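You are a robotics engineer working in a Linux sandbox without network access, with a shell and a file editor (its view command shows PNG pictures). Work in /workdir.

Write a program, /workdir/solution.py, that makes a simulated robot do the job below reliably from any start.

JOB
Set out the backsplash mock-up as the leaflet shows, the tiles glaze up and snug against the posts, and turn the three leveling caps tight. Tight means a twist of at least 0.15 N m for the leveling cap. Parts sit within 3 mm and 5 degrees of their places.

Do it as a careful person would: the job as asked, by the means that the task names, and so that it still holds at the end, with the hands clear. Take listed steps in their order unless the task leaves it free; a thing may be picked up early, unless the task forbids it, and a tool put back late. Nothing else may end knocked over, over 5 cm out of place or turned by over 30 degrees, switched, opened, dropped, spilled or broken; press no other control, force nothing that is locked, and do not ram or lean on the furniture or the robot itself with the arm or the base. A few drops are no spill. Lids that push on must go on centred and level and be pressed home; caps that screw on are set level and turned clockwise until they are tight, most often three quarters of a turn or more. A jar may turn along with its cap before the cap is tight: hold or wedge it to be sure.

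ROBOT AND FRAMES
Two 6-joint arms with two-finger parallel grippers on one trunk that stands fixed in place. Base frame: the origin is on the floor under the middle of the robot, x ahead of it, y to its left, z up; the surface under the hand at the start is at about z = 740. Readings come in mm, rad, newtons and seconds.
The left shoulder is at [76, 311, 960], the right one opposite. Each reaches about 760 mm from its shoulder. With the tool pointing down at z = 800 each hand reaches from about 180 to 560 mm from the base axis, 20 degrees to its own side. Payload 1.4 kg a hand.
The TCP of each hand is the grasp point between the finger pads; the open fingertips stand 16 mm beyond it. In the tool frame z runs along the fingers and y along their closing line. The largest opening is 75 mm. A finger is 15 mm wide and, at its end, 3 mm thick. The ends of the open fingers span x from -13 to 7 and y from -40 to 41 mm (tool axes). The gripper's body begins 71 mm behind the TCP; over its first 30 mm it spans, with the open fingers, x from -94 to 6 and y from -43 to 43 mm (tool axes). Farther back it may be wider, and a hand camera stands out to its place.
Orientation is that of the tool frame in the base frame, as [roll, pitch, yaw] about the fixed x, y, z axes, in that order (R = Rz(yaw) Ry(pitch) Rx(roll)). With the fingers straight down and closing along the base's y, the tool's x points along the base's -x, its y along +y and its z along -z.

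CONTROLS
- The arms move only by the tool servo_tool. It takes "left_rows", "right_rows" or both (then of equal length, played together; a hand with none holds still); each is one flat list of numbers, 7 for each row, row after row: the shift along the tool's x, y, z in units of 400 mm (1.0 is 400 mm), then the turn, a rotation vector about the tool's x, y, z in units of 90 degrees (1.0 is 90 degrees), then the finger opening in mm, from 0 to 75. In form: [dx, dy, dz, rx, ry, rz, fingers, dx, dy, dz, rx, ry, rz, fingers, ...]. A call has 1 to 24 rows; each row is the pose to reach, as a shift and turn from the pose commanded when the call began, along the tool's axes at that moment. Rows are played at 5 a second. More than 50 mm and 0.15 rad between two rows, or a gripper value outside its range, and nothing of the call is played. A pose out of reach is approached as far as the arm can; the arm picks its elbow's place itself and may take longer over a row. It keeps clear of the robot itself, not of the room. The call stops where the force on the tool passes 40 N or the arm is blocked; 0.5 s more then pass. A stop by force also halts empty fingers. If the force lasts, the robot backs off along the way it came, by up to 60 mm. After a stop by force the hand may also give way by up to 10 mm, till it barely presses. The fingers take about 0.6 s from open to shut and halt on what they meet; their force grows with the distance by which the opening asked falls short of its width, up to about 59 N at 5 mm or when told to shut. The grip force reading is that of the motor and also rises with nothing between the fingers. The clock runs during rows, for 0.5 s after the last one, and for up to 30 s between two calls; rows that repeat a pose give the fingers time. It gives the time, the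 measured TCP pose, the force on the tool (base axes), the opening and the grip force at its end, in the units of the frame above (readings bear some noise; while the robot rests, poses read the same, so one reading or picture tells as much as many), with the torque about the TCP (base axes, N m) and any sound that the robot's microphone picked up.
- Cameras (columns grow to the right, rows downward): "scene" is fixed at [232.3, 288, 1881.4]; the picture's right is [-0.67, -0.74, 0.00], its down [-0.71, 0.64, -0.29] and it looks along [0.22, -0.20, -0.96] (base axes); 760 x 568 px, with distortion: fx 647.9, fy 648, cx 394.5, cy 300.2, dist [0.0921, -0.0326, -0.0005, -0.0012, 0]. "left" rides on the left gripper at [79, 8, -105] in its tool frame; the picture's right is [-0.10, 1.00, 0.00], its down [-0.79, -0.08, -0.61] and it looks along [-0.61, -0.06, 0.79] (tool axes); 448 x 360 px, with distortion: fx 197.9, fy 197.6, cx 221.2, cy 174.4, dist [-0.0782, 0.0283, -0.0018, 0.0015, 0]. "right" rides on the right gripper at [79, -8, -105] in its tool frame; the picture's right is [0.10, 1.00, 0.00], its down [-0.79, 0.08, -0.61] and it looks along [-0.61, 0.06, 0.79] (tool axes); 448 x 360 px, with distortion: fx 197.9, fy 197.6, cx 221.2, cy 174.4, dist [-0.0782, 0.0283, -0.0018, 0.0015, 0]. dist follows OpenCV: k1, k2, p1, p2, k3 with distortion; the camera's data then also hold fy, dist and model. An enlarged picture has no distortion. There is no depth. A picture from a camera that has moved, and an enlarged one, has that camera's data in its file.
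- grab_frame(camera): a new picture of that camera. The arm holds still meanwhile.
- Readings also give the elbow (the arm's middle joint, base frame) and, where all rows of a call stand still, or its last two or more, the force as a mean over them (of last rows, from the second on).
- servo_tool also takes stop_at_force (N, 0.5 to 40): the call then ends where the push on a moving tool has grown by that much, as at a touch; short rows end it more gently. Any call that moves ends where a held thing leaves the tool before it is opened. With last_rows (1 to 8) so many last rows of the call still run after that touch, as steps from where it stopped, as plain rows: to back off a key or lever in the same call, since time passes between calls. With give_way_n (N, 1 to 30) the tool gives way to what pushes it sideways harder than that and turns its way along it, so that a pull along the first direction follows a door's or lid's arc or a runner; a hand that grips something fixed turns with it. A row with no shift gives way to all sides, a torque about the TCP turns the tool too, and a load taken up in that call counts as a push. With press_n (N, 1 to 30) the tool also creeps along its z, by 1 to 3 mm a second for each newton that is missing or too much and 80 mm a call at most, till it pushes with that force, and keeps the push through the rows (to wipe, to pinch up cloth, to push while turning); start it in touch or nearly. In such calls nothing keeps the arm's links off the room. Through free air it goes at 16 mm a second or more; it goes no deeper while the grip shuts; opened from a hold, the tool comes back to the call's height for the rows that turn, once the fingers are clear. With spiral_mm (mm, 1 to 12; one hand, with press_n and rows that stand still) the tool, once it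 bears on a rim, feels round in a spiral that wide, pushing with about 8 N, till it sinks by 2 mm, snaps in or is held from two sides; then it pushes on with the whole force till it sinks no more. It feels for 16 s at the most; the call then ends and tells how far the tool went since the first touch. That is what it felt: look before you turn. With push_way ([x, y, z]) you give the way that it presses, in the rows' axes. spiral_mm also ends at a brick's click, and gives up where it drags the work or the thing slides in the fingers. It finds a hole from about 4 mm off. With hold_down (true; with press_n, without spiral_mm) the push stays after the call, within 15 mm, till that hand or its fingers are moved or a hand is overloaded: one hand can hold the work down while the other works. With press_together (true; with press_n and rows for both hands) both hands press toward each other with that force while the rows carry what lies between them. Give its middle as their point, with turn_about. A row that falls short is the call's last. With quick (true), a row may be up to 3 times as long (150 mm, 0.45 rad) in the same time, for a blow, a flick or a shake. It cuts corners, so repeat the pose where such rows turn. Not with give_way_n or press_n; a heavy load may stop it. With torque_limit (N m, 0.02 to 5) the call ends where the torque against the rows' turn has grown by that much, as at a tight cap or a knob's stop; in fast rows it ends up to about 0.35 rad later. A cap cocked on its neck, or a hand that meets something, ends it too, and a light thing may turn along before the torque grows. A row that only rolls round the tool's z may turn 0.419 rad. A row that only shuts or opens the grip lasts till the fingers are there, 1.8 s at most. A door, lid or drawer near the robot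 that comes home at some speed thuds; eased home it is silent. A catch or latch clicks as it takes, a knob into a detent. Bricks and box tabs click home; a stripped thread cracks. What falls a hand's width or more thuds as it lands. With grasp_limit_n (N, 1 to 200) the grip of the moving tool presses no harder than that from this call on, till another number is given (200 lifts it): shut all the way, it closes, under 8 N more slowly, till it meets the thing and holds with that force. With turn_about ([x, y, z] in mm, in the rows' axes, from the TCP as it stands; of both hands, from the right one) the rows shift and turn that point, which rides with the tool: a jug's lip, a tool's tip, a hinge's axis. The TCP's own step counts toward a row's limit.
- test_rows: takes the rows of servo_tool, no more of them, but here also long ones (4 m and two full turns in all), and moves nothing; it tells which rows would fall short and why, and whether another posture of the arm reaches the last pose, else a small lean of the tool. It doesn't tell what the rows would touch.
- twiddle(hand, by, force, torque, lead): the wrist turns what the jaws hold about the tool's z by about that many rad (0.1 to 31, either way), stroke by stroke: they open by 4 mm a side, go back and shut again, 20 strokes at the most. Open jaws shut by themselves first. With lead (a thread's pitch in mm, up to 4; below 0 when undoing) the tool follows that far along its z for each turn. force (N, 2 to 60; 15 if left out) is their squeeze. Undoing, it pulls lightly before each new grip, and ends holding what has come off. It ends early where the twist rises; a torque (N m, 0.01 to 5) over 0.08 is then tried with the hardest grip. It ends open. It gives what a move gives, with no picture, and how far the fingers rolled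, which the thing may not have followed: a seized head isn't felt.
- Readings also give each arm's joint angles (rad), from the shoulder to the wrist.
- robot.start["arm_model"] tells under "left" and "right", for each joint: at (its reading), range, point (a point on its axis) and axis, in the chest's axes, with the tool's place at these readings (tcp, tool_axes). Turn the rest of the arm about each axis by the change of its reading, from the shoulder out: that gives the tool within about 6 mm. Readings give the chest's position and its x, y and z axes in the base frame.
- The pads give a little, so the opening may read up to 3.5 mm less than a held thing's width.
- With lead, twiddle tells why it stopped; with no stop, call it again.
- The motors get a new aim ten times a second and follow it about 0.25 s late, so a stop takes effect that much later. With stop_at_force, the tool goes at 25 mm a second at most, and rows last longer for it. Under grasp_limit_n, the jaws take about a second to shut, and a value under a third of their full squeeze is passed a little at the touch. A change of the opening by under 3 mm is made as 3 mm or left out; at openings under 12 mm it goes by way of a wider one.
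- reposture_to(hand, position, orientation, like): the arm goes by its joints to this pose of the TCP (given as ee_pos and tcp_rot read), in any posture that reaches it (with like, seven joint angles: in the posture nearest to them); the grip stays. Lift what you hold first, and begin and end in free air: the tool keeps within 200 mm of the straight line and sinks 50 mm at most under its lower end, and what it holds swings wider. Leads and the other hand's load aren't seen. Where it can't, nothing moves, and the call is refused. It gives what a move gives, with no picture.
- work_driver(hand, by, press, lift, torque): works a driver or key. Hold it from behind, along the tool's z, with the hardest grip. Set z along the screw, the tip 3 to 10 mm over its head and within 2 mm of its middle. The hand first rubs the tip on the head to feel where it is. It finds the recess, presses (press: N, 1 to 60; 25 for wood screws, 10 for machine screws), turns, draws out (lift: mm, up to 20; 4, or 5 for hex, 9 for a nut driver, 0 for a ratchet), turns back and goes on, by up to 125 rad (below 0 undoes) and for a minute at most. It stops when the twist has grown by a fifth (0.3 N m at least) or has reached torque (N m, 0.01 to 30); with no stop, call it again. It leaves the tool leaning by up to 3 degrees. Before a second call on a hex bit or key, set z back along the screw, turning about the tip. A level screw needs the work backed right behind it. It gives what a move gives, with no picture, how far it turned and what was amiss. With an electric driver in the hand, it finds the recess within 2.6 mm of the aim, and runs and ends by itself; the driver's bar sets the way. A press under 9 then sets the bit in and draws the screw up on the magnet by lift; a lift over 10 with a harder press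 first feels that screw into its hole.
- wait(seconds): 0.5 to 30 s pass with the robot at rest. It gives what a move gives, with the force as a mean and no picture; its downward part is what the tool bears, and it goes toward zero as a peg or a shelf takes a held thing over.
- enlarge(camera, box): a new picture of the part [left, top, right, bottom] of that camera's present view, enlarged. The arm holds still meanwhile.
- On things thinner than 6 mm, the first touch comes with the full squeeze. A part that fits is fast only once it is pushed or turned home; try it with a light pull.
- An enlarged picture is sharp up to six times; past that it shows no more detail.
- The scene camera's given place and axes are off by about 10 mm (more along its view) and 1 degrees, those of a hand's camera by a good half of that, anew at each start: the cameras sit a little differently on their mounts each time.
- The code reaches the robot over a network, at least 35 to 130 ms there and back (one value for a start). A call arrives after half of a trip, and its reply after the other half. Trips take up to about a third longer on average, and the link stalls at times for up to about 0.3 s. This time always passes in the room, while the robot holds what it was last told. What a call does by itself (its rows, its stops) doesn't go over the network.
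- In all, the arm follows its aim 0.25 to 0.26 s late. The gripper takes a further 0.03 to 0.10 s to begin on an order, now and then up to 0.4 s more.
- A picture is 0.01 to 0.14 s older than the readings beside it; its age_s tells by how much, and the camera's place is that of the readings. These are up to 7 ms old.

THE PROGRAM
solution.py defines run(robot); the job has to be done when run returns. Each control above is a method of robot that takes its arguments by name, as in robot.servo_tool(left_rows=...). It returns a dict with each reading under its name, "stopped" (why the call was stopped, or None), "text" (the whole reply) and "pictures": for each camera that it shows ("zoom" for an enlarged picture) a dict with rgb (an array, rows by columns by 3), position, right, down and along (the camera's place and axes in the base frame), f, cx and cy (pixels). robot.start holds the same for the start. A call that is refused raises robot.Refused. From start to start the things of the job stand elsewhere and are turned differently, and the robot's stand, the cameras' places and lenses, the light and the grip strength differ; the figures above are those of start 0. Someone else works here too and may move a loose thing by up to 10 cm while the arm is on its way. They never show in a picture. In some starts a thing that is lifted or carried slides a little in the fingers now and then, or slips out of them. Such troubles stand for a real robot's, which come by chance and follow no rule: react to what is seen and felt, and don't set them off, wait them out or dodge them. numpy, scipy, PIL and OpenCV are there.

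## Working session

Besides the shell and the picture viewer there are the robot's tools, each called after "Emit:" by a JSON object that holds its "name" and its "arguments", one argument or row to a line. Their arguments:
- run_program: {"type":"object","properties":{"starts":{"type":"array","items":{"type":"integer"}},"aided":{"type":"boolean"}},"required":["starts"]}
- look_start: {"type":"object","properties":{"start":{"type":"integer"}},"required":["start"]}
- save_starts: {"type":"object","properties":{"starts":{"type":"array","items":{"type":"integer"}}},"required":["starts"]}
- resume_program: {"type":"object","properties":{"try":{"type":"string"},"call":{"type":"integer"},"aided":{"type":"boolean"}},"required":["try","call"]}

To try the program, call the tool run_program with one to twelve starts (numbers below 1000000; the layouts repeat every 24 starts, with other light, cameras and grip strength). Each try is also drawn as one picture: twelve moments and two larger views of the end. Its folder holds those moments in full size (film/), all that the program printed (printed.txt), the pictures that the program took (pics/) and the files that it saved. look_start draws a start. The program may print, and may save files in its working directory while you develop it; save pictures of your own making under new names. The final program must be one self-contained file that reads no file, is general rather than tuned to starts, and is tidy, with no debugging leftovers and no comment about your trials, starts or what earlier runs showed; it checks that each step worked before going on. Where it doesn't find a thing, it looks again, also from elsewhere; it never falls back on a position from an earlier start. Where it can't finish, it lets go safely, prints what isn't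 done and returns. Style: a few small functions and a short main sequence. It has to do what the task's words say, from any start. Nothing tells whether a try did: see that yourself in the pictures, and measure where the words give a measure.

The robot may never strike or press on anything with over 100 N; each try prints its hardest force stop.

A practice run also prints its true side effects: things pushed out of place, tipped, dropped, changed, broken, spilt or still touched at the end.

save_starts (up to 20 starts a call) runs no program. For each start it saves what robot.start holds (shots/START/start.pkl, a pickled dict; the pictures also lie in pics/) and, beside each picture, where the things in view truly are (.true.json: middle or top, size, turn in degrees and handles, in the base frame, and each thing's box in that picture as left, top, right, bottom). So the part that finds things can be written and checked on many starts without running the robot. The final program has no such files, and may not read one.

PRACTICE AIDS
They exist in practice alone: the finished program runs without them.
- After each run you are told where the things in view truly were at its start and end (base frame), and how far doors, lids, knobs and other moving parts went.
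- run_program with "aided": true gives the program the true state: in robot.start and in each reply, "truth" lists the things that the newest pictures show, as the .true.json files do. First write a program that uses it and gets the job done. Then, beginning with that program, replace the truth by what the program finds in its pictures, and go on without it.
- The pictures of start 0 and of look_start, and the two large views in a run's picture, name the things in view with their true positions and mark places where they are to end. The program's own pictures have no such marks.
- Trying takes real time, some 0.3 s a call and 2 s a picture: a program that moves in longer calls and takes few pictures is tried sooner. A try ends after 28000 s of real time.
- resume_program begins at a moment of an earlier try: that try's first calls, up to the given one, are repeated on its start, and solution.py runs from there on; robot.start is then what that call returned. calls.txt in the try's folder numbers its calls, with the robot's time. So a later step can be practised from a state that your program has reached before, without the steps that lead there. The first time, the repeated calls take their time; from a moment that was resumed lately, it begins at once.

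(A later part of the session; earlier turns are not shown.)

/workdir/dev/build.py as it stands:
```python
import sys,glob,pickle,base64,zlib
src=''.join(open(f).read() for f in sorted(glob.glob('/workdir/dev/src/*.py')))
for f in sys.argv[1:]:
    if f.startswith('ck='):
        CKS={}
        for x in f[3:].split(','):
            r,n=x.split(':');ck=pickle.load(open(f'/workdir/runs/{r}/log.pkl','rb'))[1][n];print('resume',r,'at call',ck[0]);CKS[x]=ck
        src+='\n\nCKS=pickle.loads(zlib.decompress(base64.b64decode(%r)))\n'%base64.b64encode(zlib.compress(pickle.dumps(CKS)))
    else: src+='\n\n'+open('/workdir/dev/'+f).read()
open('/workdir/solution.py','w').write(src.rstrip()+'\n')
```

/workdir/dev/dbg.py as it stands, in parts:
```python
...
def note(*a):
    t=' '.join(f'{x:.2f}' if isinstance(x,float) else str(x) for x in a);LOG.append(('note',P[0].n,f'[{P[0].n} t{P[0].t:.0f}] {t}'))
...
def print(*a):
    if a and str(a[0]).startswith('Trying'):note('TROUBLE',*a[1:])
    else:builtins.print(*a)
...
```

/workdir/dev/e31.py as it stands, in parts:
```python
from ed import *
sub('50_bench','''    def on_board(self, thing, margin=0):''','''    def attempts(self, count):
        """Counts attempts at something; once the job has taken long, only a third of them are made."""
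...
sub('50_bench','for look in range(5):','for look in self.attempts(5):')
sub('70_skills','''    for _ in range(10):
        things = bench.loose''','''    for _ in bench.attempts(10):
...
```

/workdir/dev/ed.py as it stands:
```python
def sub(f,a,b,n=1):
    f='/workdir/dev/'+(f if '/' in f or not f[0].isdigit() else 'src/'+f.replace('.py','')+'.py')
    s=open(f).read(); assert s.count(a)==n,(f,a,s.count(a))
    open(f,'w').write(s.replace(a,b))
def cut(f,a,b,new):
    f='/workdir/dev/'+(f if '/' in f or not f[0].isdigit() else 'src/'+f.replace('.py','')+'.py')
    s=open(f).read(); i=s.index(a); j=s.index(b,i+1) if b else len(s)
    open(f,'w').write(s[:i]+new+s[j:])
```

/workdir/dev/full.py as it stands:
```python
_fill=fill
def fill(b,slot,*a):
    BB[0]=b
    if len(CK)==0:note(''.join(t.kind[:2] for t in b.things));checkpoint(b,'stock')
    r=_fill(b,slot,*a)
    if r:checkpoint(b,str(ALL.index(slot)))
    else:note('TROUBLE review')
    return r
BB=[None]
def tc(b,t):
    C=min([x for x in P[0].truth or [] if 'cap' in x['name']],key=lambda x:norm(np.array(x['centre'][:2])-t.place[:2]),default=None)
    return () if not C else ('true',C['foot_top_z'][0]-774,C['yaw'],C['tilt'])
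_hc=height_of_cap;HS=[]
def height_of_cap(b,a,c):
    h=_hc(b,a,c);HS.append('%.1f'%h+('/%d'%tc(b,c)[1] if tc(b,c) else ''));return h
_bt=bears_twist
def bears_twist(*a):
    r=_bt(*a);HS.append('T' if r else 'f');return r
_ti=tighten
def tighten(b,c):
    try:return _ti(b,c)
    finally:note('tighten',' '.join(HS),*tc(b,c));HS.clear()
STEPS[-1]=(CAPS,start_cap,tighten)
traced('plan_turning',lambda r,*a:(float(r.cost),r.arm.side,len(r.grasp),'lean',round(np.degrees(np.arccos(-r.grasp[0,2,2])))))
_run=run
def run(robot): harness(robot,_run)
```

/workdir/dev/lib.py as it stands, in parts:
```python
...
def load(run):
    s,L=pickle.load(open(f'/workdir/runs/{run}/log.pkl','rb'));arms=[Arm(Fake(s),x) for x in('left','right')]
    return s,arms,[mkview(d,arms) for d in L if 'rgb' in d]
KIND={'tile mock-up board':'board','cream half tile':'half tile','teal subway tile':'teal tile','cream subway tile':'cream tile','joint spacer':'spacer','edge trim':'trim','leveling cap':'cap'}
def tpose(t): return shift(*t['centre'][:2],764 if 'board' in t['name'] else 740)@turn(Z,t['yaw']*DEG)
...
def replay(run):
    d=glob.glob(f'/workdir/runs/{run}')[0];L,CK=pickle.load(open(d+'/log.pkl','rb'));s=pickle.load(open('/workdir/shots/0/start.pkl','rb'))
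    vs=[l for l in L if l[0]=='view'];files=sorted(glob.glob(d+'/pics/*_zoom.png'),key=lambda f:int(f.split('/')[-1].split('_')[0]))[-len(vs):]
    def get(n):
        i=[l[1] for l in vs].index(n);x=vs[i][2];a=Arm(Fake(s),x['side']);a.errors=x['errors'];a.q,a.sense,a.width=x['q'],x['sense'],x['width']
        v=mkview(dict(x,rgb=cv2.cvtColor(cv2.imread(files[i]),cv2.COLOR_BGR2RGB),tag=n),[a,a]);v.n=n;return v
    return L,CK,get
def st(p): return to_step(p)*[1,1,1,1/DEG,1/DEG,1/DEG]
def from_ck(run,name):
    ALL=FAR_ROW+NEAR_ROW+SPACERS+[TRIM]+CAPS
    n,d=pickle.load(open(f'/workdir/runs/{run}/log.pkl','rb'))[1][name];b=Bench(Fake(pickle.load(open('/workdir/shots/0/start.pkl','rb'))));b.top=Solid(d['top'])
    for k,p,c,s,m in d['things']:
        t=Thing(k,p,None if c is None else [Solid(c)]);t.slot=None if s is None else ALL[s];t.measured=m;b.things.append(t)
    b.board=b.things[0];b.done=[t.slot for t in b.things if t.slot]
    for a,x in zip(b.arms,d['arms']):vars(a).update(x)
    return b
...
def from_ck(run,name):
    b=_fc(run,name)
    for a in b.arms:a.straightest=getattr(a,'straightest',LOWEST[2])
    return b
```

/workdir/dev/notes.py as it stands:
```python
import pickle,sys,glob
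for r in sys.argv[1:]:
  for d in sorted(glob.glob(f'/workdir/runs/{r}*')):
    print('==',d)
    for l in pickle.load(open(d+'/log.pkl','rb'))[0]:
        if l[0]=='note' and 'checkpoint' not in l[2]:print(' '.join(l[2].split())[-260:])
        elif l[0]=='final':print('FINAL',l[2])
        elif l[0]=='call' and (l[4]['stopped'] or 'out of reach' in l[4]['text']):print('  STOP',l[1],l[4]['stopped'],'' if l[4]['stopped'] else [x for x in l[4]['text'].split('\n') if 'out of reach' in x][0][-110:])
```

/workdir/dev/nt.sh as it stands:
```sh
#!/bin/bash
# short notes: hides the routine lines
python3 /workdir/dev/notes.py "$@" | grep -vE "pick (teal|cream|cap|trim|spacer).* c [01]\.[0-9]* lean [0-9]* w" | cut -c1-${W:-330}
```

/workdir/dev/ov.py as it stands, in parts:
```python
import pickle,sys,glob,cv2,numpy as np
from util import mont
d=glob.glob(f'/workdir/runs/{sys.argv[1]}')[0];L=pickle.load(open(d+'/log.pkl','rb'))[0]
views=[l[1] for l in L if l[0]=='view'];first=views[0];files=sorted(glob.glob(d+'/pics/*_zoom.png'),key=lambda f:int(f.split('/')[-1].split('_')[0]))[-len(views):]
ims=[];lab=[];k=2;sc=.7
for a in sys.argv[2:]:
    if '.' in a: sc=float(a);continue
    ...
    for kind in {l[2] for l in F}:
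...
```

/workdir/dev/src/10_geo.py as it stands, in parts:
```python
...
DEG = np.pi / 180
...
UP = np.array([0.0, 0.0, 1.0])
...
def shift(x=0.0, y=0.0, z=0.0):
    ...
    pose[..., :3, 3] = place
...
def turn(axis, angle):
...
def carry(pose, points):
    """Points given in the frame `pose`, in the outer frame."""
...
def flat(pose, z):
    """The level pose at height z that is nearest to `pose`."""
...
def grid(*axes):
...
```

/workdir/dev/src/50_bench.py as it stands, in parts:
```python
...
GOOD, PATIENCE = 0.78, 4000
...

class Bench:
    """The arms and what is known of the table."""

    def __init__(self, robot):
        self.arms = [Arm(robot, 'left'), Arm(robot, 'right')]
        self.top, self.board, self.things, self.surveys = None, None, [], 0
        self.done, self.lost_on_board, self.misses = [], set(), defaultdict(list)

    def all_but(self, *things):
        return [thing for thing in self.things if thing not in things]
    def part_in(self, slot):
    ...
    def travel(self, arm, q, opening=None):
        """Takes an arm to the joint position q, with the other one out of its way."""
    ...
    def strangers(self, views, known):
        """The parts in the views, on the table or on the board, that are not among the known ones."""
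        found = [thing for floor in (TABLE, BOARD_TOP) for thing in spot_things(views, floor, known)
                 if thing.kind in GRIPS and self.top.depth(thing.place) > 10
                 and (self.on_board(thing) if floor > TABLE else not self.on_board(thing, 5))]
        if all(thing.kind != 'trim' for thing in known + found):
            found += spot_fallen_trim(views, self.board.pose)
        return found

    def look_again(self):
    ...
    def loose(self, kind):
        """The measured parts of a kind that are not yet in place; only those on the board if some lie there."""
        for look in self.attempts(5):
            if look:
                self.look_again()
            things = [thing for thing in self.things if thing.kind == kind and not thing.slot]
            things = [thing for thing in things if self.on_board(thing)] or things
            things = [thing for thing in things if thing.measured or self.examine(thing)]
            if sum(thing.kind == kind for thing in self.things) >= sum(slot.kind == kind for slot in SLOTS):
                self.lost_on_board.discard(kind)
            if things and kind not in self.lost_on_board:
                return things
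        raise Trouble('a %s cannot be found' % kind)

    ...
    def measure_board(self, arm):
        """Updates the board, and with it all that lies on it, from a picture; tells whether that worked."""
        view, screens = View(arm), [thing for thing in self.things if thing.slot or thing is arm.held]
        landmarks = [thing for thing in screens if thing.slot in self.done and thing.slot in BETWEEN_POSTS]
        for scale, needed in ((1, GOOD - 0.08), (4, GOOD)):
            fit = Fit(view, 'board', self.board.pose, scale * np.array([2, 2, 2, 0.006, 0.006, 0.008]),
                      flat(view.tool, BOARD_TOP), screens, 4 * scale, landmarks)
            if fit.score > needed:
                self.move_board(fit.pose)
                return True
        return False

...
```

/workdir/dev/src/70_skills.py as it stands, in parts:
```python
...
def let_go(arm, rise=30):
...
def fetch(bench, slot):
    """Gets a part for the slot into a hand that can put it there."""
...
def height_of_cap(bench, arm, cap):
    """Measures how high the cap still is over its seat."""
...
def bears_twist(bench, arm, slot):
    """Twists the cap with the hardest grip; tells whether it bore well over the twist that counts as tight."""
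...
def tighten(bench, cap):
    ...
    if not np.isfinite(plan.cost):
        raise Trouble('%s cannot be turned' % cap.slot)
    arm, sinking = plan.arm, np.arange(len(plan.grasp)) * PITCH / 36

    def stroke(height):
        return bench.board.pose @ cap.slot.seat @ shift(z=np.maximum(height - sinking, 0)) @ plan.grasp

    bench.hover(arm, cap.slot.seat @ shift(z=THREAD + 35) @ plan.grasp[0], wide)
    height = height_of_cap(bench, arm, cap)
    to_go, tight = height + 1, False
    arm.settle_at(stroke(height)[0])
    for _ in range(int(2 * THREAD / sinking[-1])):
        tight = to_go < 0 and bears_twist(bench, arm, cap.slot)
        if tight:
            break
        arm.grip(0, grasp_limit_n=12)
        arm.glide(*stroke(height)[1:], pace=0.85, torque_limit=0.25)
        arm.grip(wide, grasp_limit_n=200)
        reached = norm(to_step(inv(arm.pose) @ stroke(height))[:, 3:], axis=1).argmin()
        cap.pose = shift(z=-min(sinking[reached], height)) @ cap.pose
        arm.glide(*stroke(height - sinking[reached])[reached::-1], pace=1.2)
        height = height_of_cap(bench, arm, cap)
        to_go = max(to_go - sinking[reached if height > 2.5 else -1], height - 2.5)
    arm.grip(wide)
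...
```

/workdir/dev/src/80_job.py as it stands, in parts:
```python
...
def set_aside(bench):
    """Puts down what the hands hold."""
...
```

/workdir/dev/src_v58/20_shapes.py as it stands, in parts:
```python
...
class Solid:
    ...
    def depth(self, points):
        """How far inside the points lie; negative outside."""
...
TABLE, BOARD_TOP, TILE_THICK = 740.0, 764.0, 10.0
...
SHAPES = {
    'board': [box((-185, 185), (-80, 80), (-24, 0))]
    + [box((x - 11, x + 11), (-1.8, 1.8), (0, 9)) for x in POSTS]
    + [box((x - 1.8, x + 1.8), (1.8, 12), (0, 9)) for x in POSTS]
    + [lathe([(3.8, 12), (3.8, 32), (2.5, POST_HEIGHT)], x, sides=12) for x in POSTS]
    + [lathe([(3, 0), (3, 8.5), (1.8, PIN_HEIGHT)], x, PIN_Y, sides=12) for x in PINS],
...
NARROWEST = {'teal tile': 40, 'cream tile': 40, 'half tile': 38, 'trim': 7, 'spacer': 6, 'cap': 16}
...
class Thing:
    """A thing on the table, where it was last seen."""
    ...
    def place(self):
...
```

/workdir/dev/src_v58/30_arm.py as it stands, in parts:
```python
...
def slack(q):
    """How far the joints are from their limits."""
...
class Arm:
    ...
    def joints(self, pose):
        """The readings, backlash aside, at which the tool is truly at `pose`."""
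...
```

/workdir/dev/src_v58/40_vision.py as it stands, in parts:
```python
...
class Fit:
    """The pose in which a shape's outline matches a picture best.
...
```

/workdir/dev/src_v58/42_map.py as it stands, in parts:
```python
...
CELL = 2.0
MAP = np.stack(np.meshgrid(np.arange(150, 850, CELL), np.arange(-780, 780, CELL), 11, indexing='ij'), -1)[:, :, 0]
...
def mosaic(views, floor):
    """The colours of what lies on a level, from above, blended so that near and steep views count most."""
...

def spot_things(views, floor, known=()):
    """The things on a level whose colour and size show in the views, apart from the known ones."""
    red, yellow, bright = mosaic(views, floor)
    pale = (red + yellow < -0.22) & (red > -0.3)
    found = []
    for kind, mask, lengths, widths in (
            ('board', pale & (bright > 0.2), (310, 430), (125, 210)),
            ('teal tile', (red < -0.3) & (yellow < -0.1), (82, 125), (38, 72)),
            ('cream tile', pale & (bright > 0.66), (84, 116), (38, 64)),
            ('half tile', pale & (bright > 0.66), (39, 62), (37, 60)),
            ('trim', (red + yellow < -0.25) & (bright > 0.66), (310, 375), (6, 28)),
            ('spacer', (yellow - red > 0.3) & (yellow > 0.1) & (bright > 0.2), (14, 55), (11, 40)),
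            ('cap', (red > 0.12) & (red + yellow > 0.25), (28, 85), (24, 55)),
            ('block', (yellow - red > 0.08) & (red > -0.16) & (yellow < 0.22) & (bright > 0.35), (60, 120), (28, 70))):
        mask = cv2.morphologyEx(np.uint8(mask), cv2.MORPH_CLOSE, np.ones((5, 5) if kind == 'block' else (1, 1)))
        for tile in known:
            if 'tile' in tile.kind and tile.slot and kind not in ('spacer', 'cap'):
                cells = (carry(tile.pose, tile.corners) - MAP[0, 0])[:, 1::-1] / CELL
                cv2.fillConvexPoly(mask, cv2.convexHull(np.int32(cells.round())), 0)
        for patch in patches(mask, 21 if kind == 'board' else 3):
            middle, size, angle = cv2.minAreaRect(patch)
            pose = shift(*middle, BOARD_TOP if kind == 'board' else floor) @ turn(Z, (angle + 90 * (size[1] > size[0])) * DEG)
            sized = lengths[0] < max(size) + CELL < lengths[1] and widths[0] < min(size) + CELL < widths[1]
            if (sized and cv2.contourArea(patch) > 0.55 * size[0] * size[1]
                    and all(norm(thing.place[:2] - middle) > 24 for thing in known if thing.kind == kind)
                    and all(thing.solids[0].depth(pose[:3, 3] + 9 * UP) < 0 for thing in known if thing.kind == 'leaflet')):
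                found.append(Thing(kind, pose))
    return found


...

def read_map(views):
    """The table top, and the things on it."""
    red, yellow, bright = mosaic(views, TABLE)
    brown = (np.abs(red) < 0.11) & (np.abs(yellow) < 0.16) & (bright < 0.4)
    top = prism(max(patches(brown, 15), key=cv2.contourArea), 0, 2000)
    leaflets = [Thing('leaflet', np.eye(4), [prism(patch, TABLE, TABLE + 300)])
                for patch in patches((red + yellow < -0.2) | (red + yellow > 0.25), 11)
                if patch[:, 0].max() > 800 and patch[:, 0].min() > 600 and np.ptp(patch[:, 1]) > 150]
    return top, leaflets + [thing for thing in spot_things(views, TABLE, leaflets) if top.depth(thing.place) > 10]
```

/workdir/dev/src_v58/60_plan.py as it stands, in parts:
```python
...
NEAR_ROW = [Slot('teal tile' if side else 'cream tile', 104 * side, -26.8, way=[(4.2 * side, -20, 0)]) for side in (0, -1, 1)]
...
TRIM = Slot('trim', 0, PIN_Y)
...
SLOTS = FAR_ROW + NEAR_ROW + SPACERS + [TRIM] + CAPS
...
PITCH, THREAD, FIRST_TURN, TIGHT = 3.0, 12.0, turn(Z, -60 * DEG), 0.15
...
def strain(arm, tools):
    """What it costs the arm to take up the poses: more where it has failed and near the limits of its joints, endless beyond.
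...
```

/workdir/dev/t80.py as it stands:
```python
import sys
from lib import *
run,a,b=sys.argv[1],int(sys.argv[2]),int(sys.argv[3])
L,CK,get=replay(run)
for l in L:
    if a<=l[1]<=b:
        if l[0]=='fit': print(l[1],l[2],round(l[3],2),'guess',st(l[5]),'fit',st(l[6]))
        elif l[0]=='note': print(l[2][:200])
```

```bash
cd /workdir/dev; cat > e32.py <<'E'
from ed import *
sub('50_bench','''        for scale, needed in ((1, GOOD - 0.08), (4, GOOD)):
            fit = Fit(view, 'board', self.board.pose, scale * np.array([2, 2, 2, 0.006, 0.006, 0.008]),
                      flat(view.tool, BOARD_TOP), screens, 4 * scale, landmarks)
''','''        shadow = [Thing('trim', self.board.pose @ shift(y=-74))] if self.part_in(TRIM) else []
        for scale, needed, unclear in ((1, GOOD - 0.08, []), (1, GOOD - 0.08, shadow), (4, GOOD, shadow)):
            fit = Fit(view, 'board', self.board.pose, scale * np.array([2, 2, 2, 0.006, 0.006, 0.008]),
                      flat(view.tool, BOARD_TOP), screens + unclear, 4 * scale, landmarks)
''')
sub('50_bench','''        """Updates the board, and with it all that lies on it, from a picture; tells whether that worked."""
''','''        """Updates the board, and with it all that lies on it, from a picture; tells whether that worked.

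        The edge behind the trim is left out where the trim's shadow makes it unclear.
        """
''')
sub('70_skills','''    height = height_of_cap(bench, arm, cap)
    to_go, tight = height + 1, False
''','''    height = height_of_cap(bench, arm, cap)
    to_go, tight, heights = height + 1, False, [np.inf] * 4
''')
sub('70_skills','''        tight = to_go < 0 and bears_twist(bench, arm, cap.slot)
        if tight:
            break
''','''        stalled = heights[-4] - 1 < height < THREAD / 2
        tight = (to_go < 0 or stalled) and bears_twist(bench, arm, cap.slot)
        if tight:
            break
        heights.append(height)
''')
cut('42_map','def spot_things','def read_map','''def colour_masks(views, floor):
    """Where the colour of each kind of thing shows on a level."""
    red, yellow, bright = mosaic(views, floor)
    pale = (red + yellow < -0.22) & (red > -0.3)
    wooden = (yellow - red > 0.08) & (red > -0.16) & (yellow < 0.22) & (bright > 0.35)
    return {'board': pale & (bright > 0.2),
            'teal tile': (red < -0.3) & (yellow < -0.1),
            'cream tile': pale & (bright > 0.66),
            'half tile': pale & (bright > 0.66),
            'trim': (red + yellow < -0.25) & (bright > 0.66),
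            'spacer': (yellow - red > 0.3) & (yellow > 0.1) & (bright > 0.2),
            'cap': (red > 0.12) & (red + yellow > 0.25),
            'block': cv2.morphologyEx(np.uint8(wooden), cv2.MORPH_CLOSE, np.ones((5, 5)))}


# The least and greatest length and width with which each kind of thing shows on the map.
PATCH_SIZES = {'board': (310, 430, 125, 210), 'teal tile': (82, 125, 38, 72), 'cream tile': (84, 116, 38, 64),
               'half tile': (39, 62, 37, 60), 'trim': (310, 375, 6, 28), 'spacer': (14, 55, 11, 40),
               'cap': (28, 85, 24, 55), 'block': (60, 120, 28, 70)}


def cells_of(points):
    return np.float32((points - MAP[0, 0])[..., 1::-1] / CELL)


def blanked(image, things):
    """An image of the map that is zero where the things lie."""
    image = np.float32(image)
    for thing in things:
        cv2.fillConvexPoly(image, cv2.convexHull(np.int32(cells_of(carry(thing.pose, thing.corners)).round())), 0)
    return image


def spot_things(views, floor, known=()):
    """The things on a level whose colour and size show in the views, apart from the known ones."""
    found, laid = [], [thing for thing in known if 'tile' in thing.kind and thing.slot]
    for kind, mask in colour_masks(views, floor).items():
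        shortest, longest, narrowest, widest = PATCH_SIZES[kind]
        for patch in patches(mask if kind in ('spacer', 'cap') else blanked(mask, laid), 21 if kind == 'board' else 3):
            middle, size, angle = cv2.minAreaRect(patch)
            pose = shift(*middle, BOARD_TOP if kind == 'board' else floor) @ turn(Z, (angle + 90 * (size[1] > size[0])) * DEG)
            sized = shortest < max(size) + CELL < longest and narrowest < min(size) + CELL < widest
            if (sized and cv2.contourArea(patch) > 0.55 * size[0] * size[1]
                    and all(norm(thing.place[:2] - middle) > 24 for thing in known if thing.kind == kind)
                    and all(thing.solids[0].depth(pose[:3, 3] + 9 * UP) < 0 for thing in known if thing.kind == 'leaflet')):
                found.append(Thing(kind, pose))
    return found


def best_match(image, board, kind, rate, least):
    """The part, lying on the laid tiles, along which an image of the map rates highest, if it rates that well."""
    steps = np.arange(-360, 361, CELL)
    points, found = np.transpose(grid(steps, steps, [0])), []
    for angle in np.arange(0, 180, 1.5) * DEG:
        spots = carry(turn(Z, angle), points).reshape(len(steps), -1, 3)
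        rating = rate(cv2.remap(image, cells_of(carry(board, spots)), None, cv2.INTER_LINEAR))
        rating *= np.all(np.abs(spots) < (215, 110, 1), -1)
        if rating.max() > least:
            least = rating.max()
            found = [Thing(kind, board @ shift(*spots.reshape(-1, 3)[rating.argmax()]) @ turn(Z, angle) @ shift(z=TILE_THICK))]
    return found


def spot_fallen_trim(views, board):
    """The trim, if it lies on the tiles: the long white bar there that stands out best from both its sides."""
    def ridge(white):
        bar = cv2.blur(white, (3, int(340 / CELL)))
        return bar - np.maximum(np.roll(bar, 8, 1), np.roll(bar, -8, 1))

    masks = colour_masks(views, BOARD_TOP + TILE_THICK)
    return best_match(np.float32(masks['trim'] & masks['cream tile']), board, 'trim', ridge, 0.5)


def spot_fallen_tile(views, board, kind, known):
    """A tile that lies on the laid ones: where its shape covers most of its colour that known things do not account for."""
    alike = [thing for thing in known if thing.kind in NARROWEST and (thing.kind == 'teal tile') == (kind == 'teal tile')]
    evidence = blanked(2.0 * colour_masks(views, BOARD_TOP + 1.5 * TILE_THICK)[kind] - 1, alike)
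    length, width = np.int32(2 * SHAPES[kind][0].corners.max(0)[:2] / CELL)
    return best_match(evidence, board, kind, lambda image: cv2.blur(image, (width, length)), 0.15)


''')
sub('50_bench','''        if all(thing.kind != 'trim' for thing in known + found):
            found += spot_fallen_trim(views, self.board.pose)
        return found
''','''        if is_missing('trim', known + found):
            found += spot_fallen_trim(views, self.board.pose)
        for kind in ('cream tile', 'half tile', 'teal tile'):
            if is_missing(kind, known + found):
                found += spot_fallen_tile(views, self.board.pose, kind, known + found)
        return found
''')
sub('50_bench','''            if sum(thing.kind == kind for thing in self.things) >= sum(slot.kind == kind for slot in SLOTS):
''','''            if not is_missing(kind, self.things):
''')
sub('50_bench','''class Bench:
''','''def is_missing(kind, things):
    return sum(thing.kind == kind for thing in things) < sum(slot.kind == kind for slot in SLOTS)


class Bench:
''')
E
python3 e32.py && cat > t83.py <<'E'
import sys,time
from lib import *
run='058_start119'
L,CK,get=replay(run);b=from_ck(run,'3')
vs=[l[1] for l in L if l[0]=='view']
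print([n for n in vs if 560<n<700])
cream=[t for t in b.things if t.kind=='cream tile'][0];b.things.remove(cream)
print([(t.kind,t.place.round()) for t in b.things if not t.slot])
def mine(n):
    v=get(n);v.arm.camera=b.arms[v.arm.side!='left'].camera if False else v.arm.camera;return v
for a,c in ((571,575),(575,580),(580,586),(586,610),(610,636),(636,663)):
    V=[mine(n) for n in vs if a<n<=c]
    t=time.time();f=b.strangers(V,b.things);print(a,len(V),[(x.kind,st(x.pose).round()) for x in f],round(time.time()-t,1))
E
python3 t83.py; grep -n "cream" ../runs/058_start119/*.txt | tail -5 | cut -c1-300; python3 ov.py 058_start119 574 578 582 585 0.8
```

```text
[562, 575, 576, 578, 579, 581, 582, 584, 585, 588, 590, 592, 594, 596, 601, 603, 605, 607, 609, 614, 616, 618, 620, 622, 627, 629, 631, 633, 635, 640, 642, 644, 646, 648, 654, 656, 658, 660, 662, 668, 670, 672, 674, 676, 681, 683, 685, 687, 689, 694, 696, 698]
[('board', array([485., -30., 764.])), ('leaflet', array([0., 0., 0.])), ('teal tile', array([739., 216., 742.])), ('teal tile', array([292., 316., 740.])), ('trim', array([628.,  -2., 740.])), ('spacer', array([ 636., -279.,  740.])), ('spacer', array([ 428., -517.,  740.])), ('cap', array([ 427., -343.,  740.])), ('cap', array([ 360., -238.,  740.])), ('cap', array([ 283., -301.,  740.])), ('block', array([ 576., -328.,  740.]))]
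../runs/058_start119/printed.txt:1:Stopped: the cream tile at (0, -27) on the board is not in place.  Not done: the cream tile at (0, -27) on the board; the teal tile at (-104, -27) on the board; the teal tile at (104, -27) on the board; the spacer at (-52, -30) on the board; the spacer at (52, -30)
575 cream tile 0.54
578 cream tile 0.60
582
585Traceback (most recent call last):
  File "/workdir/dev/t83.py", line 12, in <module>
    V=[mine(n) for n in vs if a<n<=c]
       ~~~~^^^
  File "/workdir/dev/t83.py", line 10, in mine
    v=get(n);v.arm.camera=b.arms[v.arm.side!='left'].camera if False else v.arm.camera;return v
             ^^^^^^^^^^^^
AttributeError: property 'camera' of 'Arm' object has no setter
```

View /tmp/m.png

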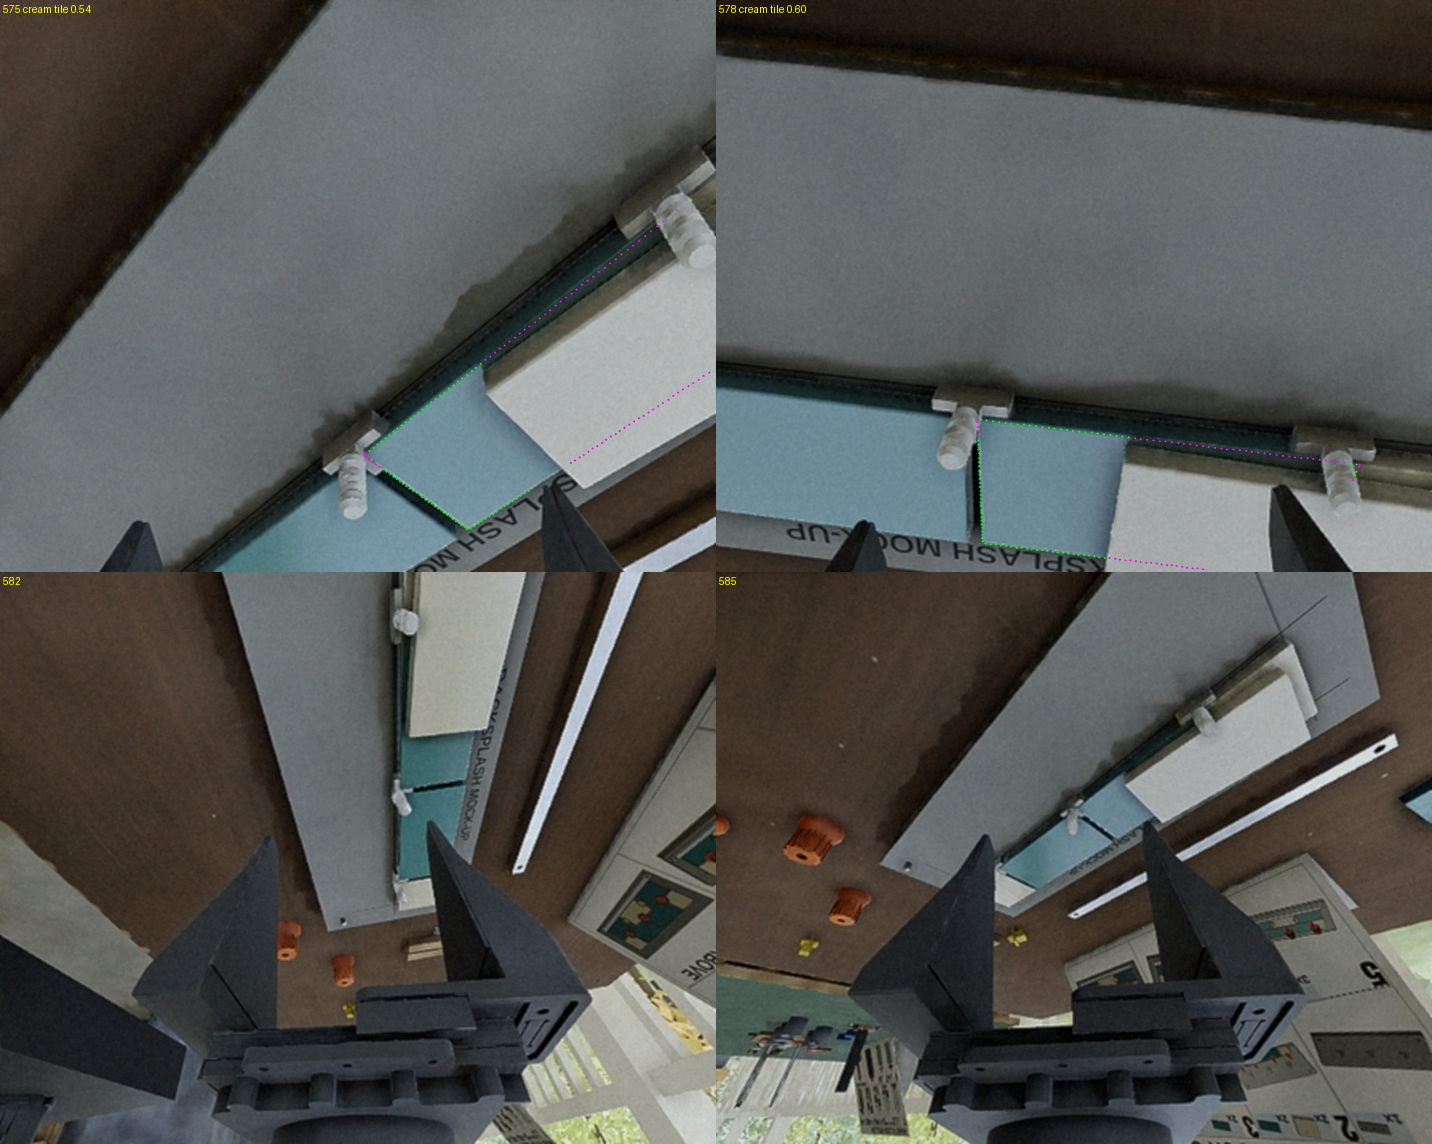

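```bash
cd /workdir/dev; sed -i 's/^    v=get(n);v.arm.camera.*/    return get(n)/' t83.py; cat >> t83.py <<'E'
print('board',st(b.board.pose))
E
python3 t83.py | tail -8
```

```text
[('board', array([485., -30., 764.])), ('leaflet', array([0., 0., 0.])), ('teal tile', array([739., 216., 742.])), ('teal tile', array([292., 316., 740.])), ('trim', array([628.,  -2., 740.])), ('spacer', array([ 636., -279.,  740.])), ('spacer', array([ 428., -517.,  740.])), ('cap', array([ 427., -343.,  740.])), ('cap', array([ 360., -238.,  740.])), ('cap', array([ 283., -301.,  740.])), ('block', array([ 576., -328.,  740.]))]
571 1 [('cream tile', array([425., -11., 774.,  -0.,   0., -85.]))] 1.8
575 3 [('cream tile', array([505.,  68., 774.,   0.,   0.,  89.]))] 2.3
580 4 [('cream tile', array([ 439., -106.,  774.,   -0.,    0.,  -85.]))] 2.3
586 10 [('cream tile', array([509.,  70., 774.,  -0.,   0., -87.]))] 3.4
610 10 [('cream tile', array([506.,  75., 774.,   0.,   0.,  92.]))] 3.4
636 10 [('cream tile', array([509.,  68., 774.,   0.,   0.,  90.]))] 3.7
board [485.05 -29.9  763.91  -0.28   0.03 -86.75]
```

```bash
cd /workdir/dev; cat > e33.py <<'E'
from ed import *
sub('42_map','''    length, width = np.int32(2 * SHAPES[kind][0].corners.max(0)[:2] / CELL)
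    return best_match(evidence, board, kind, lambda image: cv2.blur(image, (width, length)), 0.15)
''','''    laid = cv2.dilate(1 - blanked(np.ones_like(evidence), laid_tiles(known)), np.ones((5, 5)))
    length, width = np.int32(2 * SHAPES[kind][0].corners.max(0)[:2] / CELL)
    return best_match(np.dstack([evidence, laid]), board, kind, lambda image: np.multiply(*cv2.split(image)) if False else cv2.blur(image[..., 0], (width, length)) * image[..., 1], 0.15)
''')
sub('42_map','''    return best_match(np.dstack([evidence, laid]), board, kind, lambda image: np.multiply(*cv2.split(image)) if False else cv2.blur(image[..., 0], (width, length)) * image[..., 1], 0.15)
''','''    return best_match(np.dstack([evidence, laid]), board, kind,
                      lambda image: cv2.blur(image[..., 0], (width, length)) * image[..., 1], 0.15)
''')
sub('42_map','''    found, laid = [], [thing for thing in known if 'tile' in thing.kind and thing.slot]
''','''    found, laid = [], laid_tiles(known)
''')
sub('42_map','''def spot_things(''','''def laid_tiles(things):
    return [thing for thing in things if 'tile' in thing.kind and thing.slot]


def spot_things(''')
E
python3 e33.py; python3 t83.py | tail -7; cat p17.py p18.py; sed -n '/def check_hold/,/^$/p' src/30_arm.py; grep -n "^57[0-2]\|^ *57[0-2]" ../runs/058_start119/calls.txt | cut -c1-200
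```

```text
571 1 [('cream tile', array([505.,  76., 774.,   0.,   0.,  90.]))] 2.0
575 3 [('cream tile', array([505.,  68., 774.,   0.,   0.,  89.]))] 2.3
580 4 [('cream tile', array([507.,  70., 774.,   0.,   0.,  90.]))] 2.7
586 10 [('cream tile', array([509.,  70., 774.,  -0.,   0., -87.]))] 3.8
610 10 [('cream tile', array([506.,  75., 774.,   0.,   0.,  92.]))] 4.2
636 10 [('cream tile', array([509.,  68., 774.,   0.,   0.,  90.]))] 4.5
board [485.05 -29.9  763.91  -0.28   0.03 -86.75]
def go(robot):
    b=restore(robot,list(CKS.values())[0]);BB[0]=b;CK['x']=(0,0)
    for a in b.arms:a.held=None;a.read(robot.start);a.aim=a.q;a.adrift=True;a.opening=a.width;a.shunned=[]
    TEST(b)
    for a in b.arms:b.travel(a,a.parked)
def run(robot): harness(robot,go)
def TEST(b):
    for t in b.things:
        if t.kind=='spacer' and not t.slot:t.measured=False
    for s in SPACERS:fill(b,s,set_spacer,snug_spacer);b.done.append(s)
    def check_hold(self):
        thing = self.held
        if thing and (self.width < NARROWEST[thing.kind] or 'left the tool' in str(self.reply['stopped'])):
            thing.pose, thing.slot, thing.measured, self.held = flat(self.pose @ self.grasp, TABLE), None, False, None
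            self.shunned.append(self.q)
            raise Dropped('the %s is not in the fingers' % thing.kind)

570:570 1075.2 s servo_tool
571:571 1078.2 s servo_tool
572:572 1079.9 s wait
```

```bash
cd /workdir/dev; cat > p20.py <<'E'
LIMIT[0]=1078+520
def TEST(b):
    t=[t for t in b.things if t.kind=='cream tile'][0];t.pose=shift(461,-4.5,740)@flat(t.pose,0)@shift(*-t.place*(1,1,0))@np.eye(4) if False else shift(461,-4.5,740);t.measured=False
    note('fill',fill(b,NEAR_ROW[0],lay_near_tile,snug_near_tile));b.done.append(NEAR_ROW[0])
    plan=fetch(b,NEAR_ROW[1]);arm=plan.arm;best=None
    for yaw in (8,188):
        spot=b.board.pose@shift(-40,37,22)@turn(Z,yaw*DEG);c=strain(arm,(spot@inv(arm.grasp))[None])[0]
        if best is None or c<best[0]:best=(c,spot)
    b.travel(arm,arm.joints(best[1]@inv(arm.grasp)));t=arm.held;let_go(arm);t.pose=shift(-40,30)@flat(t.pose,TABLE);t.measured=False
    note('dropped')
    note('fill',fill(b,NEAR_ROW[1],lay_near_tile,snug_near_tile))
E
python3 build.py dbg.py full.py ck=058_start119:3 p17.py p20.py
```

```text
resume 058_start119 at call 555
```

Emit:
{"name": "resume_program", "arguments": {
  "try": "058_start119",
  "call": 572,
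  "aided": true
}}

```text
start 119: the program ran to its end; ended at 1211 s after 69 calls; force stops 0; side effects: tm tile6 is still touched; picture: runs/059_start119/film.png
truly, at the start (base frame, mm): tile mock-up board middle [496.0, -65.0, 769.0], turned -86.0 degrees; cream half tile middle [703.0, -449.0, 745.0], turned 131.0 degrees; teal subway tile middle [337.0, 131.0, 745.0], turned -64.0 degrees; teal subway tile middle [568.0, 325.0, 745.0], turned 66.0 degrees; cream half tile middle [521.0, -451.0, 745.0], turned -68.0 degrees; teal subway tile middle [741.0, 202.0, 745.0], turned -161.0 degrees; cream subway tile middle [564.0, 191.0, 745.0], turned -90.0 degrees; teal subway tile middle [296.0, 314.0, 745.0], turned 84.0 degrees; joint spacer middle [413.0, -520.0, 752.0], turned -174.0 degrees; joint spacer middle [625.0, -287.0, 749.0], turned -127.0 degrees; edge trim middle [625.0, -12.0, 745.0], turned 94.0 degrees; leveling cap middle [354.0, -242.0, 757.0], turned -147.0 degrees; leveling cap middle [275.0, -301.0, 757.0], turned 69.0 degrees; leveling cap middle [416.0, -347.0, 757.0], turned 98.0 degrees
truly, at the end (base frame, mm): tile mock-up board middle [481.0, -36.0, 769.0], turned -88.0 degrees; cream half tile middle [512.0, -165.0, 769.0], turned -88.0 degrees; teal subway tile middle [510.0, -88.0, 769.0], turned -89.0 degrees; teal subway tile middle [506.0, 17.0, 769.0], turned -88.0 degrees; cream half tile middle [504.0, 94.0, 769.0], turned 91.0 degrees; teal subway tile middle [741.0, 202.0, 745.0], turned -161.0 degrees; cream subway tile middle [454.0, -37.0, 769.0], turned -88.0 degrees; teal subway tile middle [296.0, 314.0, 769.0], turned 84.0 degrees; joint spacer middle [413.0, -520.0, 752.0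], turned -174.0 degrees; joint spacer middle [625.0, -287.0, 749.0], turned -127.0 degrees; edge trim middle [625.0, -12.0, 745.0], turned 94.0 degrees; leveling cap middle [354.0, -242.0, 757.0], turned -147.0 degrees; leveling cap middle [275.0, -301.0, 757.0], turned 69.0 degrees; leveling cap middle [416.0, -347.0, 757.0], turned 98.0 degrees
ravel
    raise Trouble('the %s arm cannot reach there' % arm.side)
<run_path>.Trouble: the left arm cannot reach there

calls 623 t 1210.7
```

```bash
cd /workdir/dev; ./nt.sh 059_start119 | cut -c1-170 | head -20; cat > p20.py <<'E'
LIMIT[0]=1078+620
def TEST(b):
    t=[t for t in b.things if t.kind=='cream tile'][0];t.pose=shift(461,-4.5,740);t.measured=False
    note('fill',fill(b,NEAR_ROW[0],lay_near_tile,snug_near_tile));b.done.append(NEAR_ROW[0])
    plan=fetch(b,NEAR_ROW[1]);arm=plan.arm;best=None
    for x in (-60,-40,-20,20,40):
      for yaw in (8,188,-10,170):
        spot=b.board.pose@shift(x,38,24)@turn(Z,yaw*DEG);c=-slack(arm.joints(spot@inv(arm.grasp)))
        if best is None or c<best[0]:best=(c,spot)
    note('slack',float(best[0]))
    b.travel(arm,arm.joints(best[1]@inv(arm.grasp)));t=arm.held;let_go(arm);t.pose=shift(-40,30)@flat(t.pose,TABLE);t.measured=False
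    note('dropped')
    note('fill',fill(b,NEAR_ROW[1],lay_near_tile,snug_near_tile))
E
python3 build.py dbg.py full.py ck=058_start119:3 p17.py p20.py
```

```text
== /workdir/runs/059_start119
[562 t1102] examine cream tile True [511.1 66.9] vs exp [50.1 71.4 91. ]
[587 t1150] inspect cream tile [ 0. -27.] [ 0.5 -21.1 -0.1 -0.1] true-me [ 0.8 -0.1 0.1 0.1 0. ]
[594 t1162] push [0 1] [('r', 64)]
[597 t1166] inspect cream tile [ 0. -27.] [ 1.1 -0.1 -0.1 -0.6] true-me [ 1. -0.2 0.1 -0.4 0. ]
[606 t1181] push [-1. 0.] [('r', 18)]
[609 t1184] inspect cream tile [ 0. -27.] [-0.2 -0.4 -0. -0.2] true-me [0.2 0.1 0. 0.2 0. ]
[609 t1184] fill True
arm);t.pose=shift(-40,30)@flat(t.pose,TABLE);t.measured=False ~~~~~~~~^^^^^^^^^^^^^^^^^^^^^^^^^^^^^^^^^^^^^^^^ File "solution.py", line 942, in travel raise Trouble('the 
FINAL te -0.1,0.0,z0,0 | te 1.0,0.4,z0,-1 | ha 0.7,0.7,z0,-1 | ha 0.2,-0.3,z0,0 | cr 0.1,-0.2,z0,0 | te -- | te -- | sp -- | sp -- | tr -- | ca -- | ca -- | ca --
resume 058_start119 at call 555
```

Emit:
{"name": "resume_program", "arguments": {
  "try": "058_start119",
  "call": 572,
  "aided": true
}}

```text
start 119: the program ran to its end; ended at 1217 s after 57 calls; force stops 0; side effects: none; picture: runs/060_start119/film.png
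truly, at the start (base frame, mm): tile mock-up board middle [496.0, -65.0, 769.0], turned -86.0 degrees; cream half tile middle [703.0, -449.0, 745.0], turned 131.0 degrees; teal subway tile middle [337.0, 131.0, 745.0], turned -64.0 degrees; teal subway tile middle [568.0, 325.0, 745.0], turned 66.0 degrees; cream half tile middle [521.0, -451.0, 745.0], turned -68.0 degrees; teal subway tile middle [741.0, 202.0, 745.0], turned -161.0 degrees; cream subway tile middle [564.0, 191.0, 745.0], turned -90.0 degrees; teal subway tile middle [296.0, 314.0, 745.0], turned 84.0 degrees; joint spacer middle [413.0, -520.0, 752.0], turned -174.0 degrees; joint spacer middle [625.0, -287.0, 749.0], turned -127.0 degrees; edge trim middle [625.0, -12.0, 745.0], turned 94.0 degrees; leveling cap middle [354.0, -242.0, 757.0], turned -147.0 degrees; leveling cap middle [275.0, -301.0, 757.0], turned 69.0 degrees; leveling cap middle [416.0, -347.0, 757.0], turned 98.0 degrees
truly, at the end (base frame, mm): tile mock-up board middle [481.0, -36.0, 769.0], turned -88.0 degrees; cream half tile middle [512.0, -165.0, 769.0], turned -88.0 degrees; teal subway tile middle [510.0, -88.0, 769.0], turned -89.0 degrees; teal subway tile middle [506.0, 17.0, 769.0], turned -88.0 degrees; cream half tile middle [504.0, 94.0, 769.0], turned 91.0 degrees; teal subway tile middle [741.0, 202.0, 745.0], turned -161.0 degrees; cream subway tile middle [314.0, -477.0, 745.0], turned -141.0 degrees; teal subway tile middle [513.0, 26.0, 779.0], turned -82.0 degrees; joint spacer middle [413.0, -520.0, 752.0], turned -174.0 degrees; joint spacer middle [625.0, -287.0, 749.0], turned -127.0 degrees; edge trim middle [625.0, -12.0, 745.0], turned 94.0 degrees; leveling cap middle [354.0, -242.0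, 757.0], turned -147.0 degrees; leveling cap middle [275.0, -301.0, 757.0], turned 69.0 degrees; leveling cap middle [416.0, -347.0, 757.0], turned 98.0 degrees
calls 611 t 1217.0
```

```bash
cd /workdir/dev; ./nt.sh 060_start119 | cut -c1-220 | head -20; cat ../runs/060_start119/calls.txt | tail -62 | awk '{printf "%s ", $0; if (NR%4==0) print ""}'
```

```text
== /workdir/runs/060_start119
[562 t1104] examine cream tile True [511.1 66.8] vs exp [50.1 71.3 90.8]
  STOP 568 stopped in row 5 (left hand): the held thing left the tool; the commanded pose is now the measured one 
[568 t1118] TROUBLE the cream tile is not in the fingers
[584 t1153] TROUBLE review
[584 t1153] fill False
[594 t1174] slack -0.66
[598 t1186] dropped
[607 t1208] TROUBLE review
[607 t1208] fill False
FINAL te -0.1,0.0,z0,0 | te 1.0,0.4,z0,-1 | ha 0.7,0.7,z0,-1 | ha 0.2,-0.3,z0,0 | cr -- | te -- | te -- | sp -- | sp -- | tr -- | ca -- | ca -- | ca --
568 1071.5 s servo_tool 569 1073.1 s servo_tool 570 1075.2 s servo_tool 571 1078.2 s servo_tool 
572 1079.9 s wait 573 1081.6 s wait 574 1082.5 s reposture_to 575 1085.7 s servo_tool 
576 1085.9 s enlarge 577 1097.7 s enlarge 578 1103.5 s servo_tool 579 1103.7 s enlarge 
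580 1109.9 s servo_tool 581 1110.1 s enlarge 582 1112.6 s servo_tool 583 1114.4 s servo_tool 
584 1116.0 s servo_tool 585 1118.0 s servo_tool 586 1119.7 s wait 587 1120.5 s reposture_to 
588 1124.2 s servo_tool 589 1124.3 s enlarge 590 1130.4 s servo_tool 591 1132.1 s wait 
592 1132.9 s reposture_to 593 1138.4 s servo_tool 594 1140.5 s servo_tool 595 1140.6 s enlarge 
596 1142.9 s servo_tool 597 1144.8 s servo_tool 598 1146.9 s servo_tool 599 1148.9 s servo_tool 
600 1150.5 s servo_tool 601 1152.6 s servo_tool 602 1158.3 s servo_tool 603 1160.4 s servo_tool 
604 1162.0 s wait 605 1162.9 s reposture_to 606 1166.3 s servo_tool 607 1166.5 s enlarge 
608 1168.8 s servo_tool 609 1170.6 s servo_tool 610 1172.2 s servo_tool 611 1174.1 s servo_tool 
612 1179.6 s servo_tool 613 1182.6 s servo_tool 614 1183.7 s servo_tool 615 1186.0 s servo_tool 
616 1191.6 s servo_tool 617 1193.2 s servo_tool 618 1194.9 s wait 619 1195.7 s reposture_to 
620 1200.8 s servo_tool 621 1203.5 s servo_tool 622 1205.0 s servo_tool 623 1205.9 s servo_tool 
624 1208.0 s servo_tool 625 1209.6 s wait 626 1210.4 s reposture_to 627 1211.9 s servo_tool 
628 1217.0 s servo_tool 629 1217.1 s grab_frame 
```

```bash
cd /workdir/dev; cat > p21.py <<'E'
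LIMIT[0]=1217+260
def TEST(b):
    t=[t for t in b.things if t.kind=='cream tile'][0];t.pose=shift(314,-477,740)@turn(Z,-141*DEG);t.measured=False
    t=[t for t in b.things if t.kind=='teal tile' and t.place[0]<350][0];t.pose=shift(470,10,740);t.measured=False
    plan=fetch(b,NEAR_ROW[1]);note('fetched',plan.thing.place);set_aside(b)
E
python3 build.py dbg.py full.py ck=058_start119:3 p17.py p21.py
```

```text
resume 058_start119 at call 555
```

Emit:
{"name": "resume_program", "arguments": {
  "try": "060_start119",
  "call": 628,
  "aided": true
}}

```text
start 119: the program ran to its end; ended at 1280 s after 25 calls; force stops 0; side effects: none; picture: runs/061_start119/film.png
truly, at the start (base frame, mm): tile mock-up board middle [496.0, -65.0, 769.0], turned -86.0 degrees; cream half tile middle [703.0, -449.0, 745.0], turned 131.0 degrees; teal subway tile middle [337.0, 131.0, 745.0], turned -64.0 degrees; teal subway tile middle [568.0, 325.0, 745.0], turned 66.0 degrees; cream half tile middle [521.0, -451.0, 745.0], turned -68.0 degrees; teal subway tile middle [741.0, 202.0, 745.0], turned -161.0 degrees; cream subway tile middle [564.0, 191.0, 745.0], turned -90.0 degrees; teal subway tile middle [296.0, 314.0, 745.0], turned 84.0 degrees; joint spacer middle [413.0, -520.0, 752.0], turned -174.0 degrees; joint spacer middle [625.0, -287.0, 749.0], turned -127.0 degrees; edge trim middle [625.0, -12.0, 745.0], turned 94.0 degrees; leveling cap middle [354.0, -242.0, 757.0], turned -147.0 degrees; leveling cap middle [275.0, -301.0, 757.0], turned 69.0 degrees; leveling cap middle [416.0, -347.0, 757.0], turned 98.0 degrees
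truly, at the end (base frame, mm): tile mock-up board middle [481.0, -36.0, 769.0], turned -88.0 degrees; cream half tile middle [512.0, -165.0, 769.0], turned -88.0 degrees; teal subway tile middle [510.0, -88.0, 769.0], turned -89.0 degrees; teal subway tile middle [506.0, 17.0, 769.0], turned -88.0 degrees; cream half tile middle [504.0, 94.0, 769.0], turned 91.0 degrees; teal subway tile middle [741.0, 202.0, 745.0], turned -161.0 degrees; cream subway tile middle [313.0, -477.0, 745.0], turned -142.0 degrees; teal subway tile middle [325.0, 38.0, 745.0], turned -101.0 degrees; joint spacer middle [413.0, -520.0, 752.0], turned -174.0 degrees; joint spacer middle [625.0, -287.0, 749.0], turned -127.0 degrees; edge trim middle [625.0, -12.0, 745.0], turned 94.0 degrees; leveling cap middle [354.0, -242.0, 757.0], turned -147.0 degrees; leveling cap middle [275.0, -301.0, 757.0], turned 69.0 degrees; leveling cap middle [416.0, -347.0, 757.0], turned 98.0 degrees
calls 579 t 1280.0
```

```bash
cd /workdir/dev; ./nt.sh 061_start119 | cut -c1-220 | head -20; python3 t80.py 061_start119 0 2000 | awk '$3>0.7' | cut -c1-190 | tail -8; python3 - <<'E'
import pickle
L=pickle.load(open('/workdir/runs/061_start119/log.pkl','rb'))[0]
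print([l[1] for l in L if l[0]=='view'])
E
python3 ov.py 061_start119 558 559 561 563 0.8
```

```text
== /workdir/runs/061_start119
[563 t1242] examine teal tile True [516.4 34. ] vs exp [ 46.4 24. -79.4]
[569 t1258] fetched [515.9 34.1 774.5]
FINAL te -0.1,0.0,z0,0 | te 1.0,0.4,z0,-1 | ha 0.7,0.7,z0,-1 | ha 0.2,-0.3,z0,0 | cr -- | te -- | te -- | sp -- | sp -- | tr -- | ca -- | ca -- | ca --
563 teal tile 0.3 guess [494.09   7.1  770.     0.     0.   -85.25] fit [504.1   10.07 773.51  -0.14   4.55 -84.35]
563 teal tile 0.22 guess [470.09  31.1  770.     0.     0.   -85.25] fit [460.33  30.23 769.82  -0.03  -2.54 -81.26]
563 teal tile 0.54 guess [494.09  55.1  770.     0.     0.   -85.25] fit [491.9   64.34 794.32  -6.15 -14.28 -90.15]
563 teal tile 0.95 guess [518.09  31.1  770.     0.     0.   -85.25] fit [516.38  34.02 774.5   -0.09  -0.17 -79.43]
[563 t1242] examine teal tile True [516.4  34. ] vs exp [ 46.4  24.  -79.4]
565 teal tile 0.92 guess [516.38  34.02 774.5    0.     0.   -79.43] fit [515.9   34.14 774.46  -0.18  -0.03 -79.61]
[569 t1258] pick teal tile l c 0.67 lean 25  w 49.00  [-0.9  0.  -1.4  0.  -0.1  0. ]
[569 t1258] fetched [515.9  34.1 774.5]
[560, 561, 563, 565]
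560 teal tile 0.42
560 teal tile 0.42
561
563 teal tile 0.95
```

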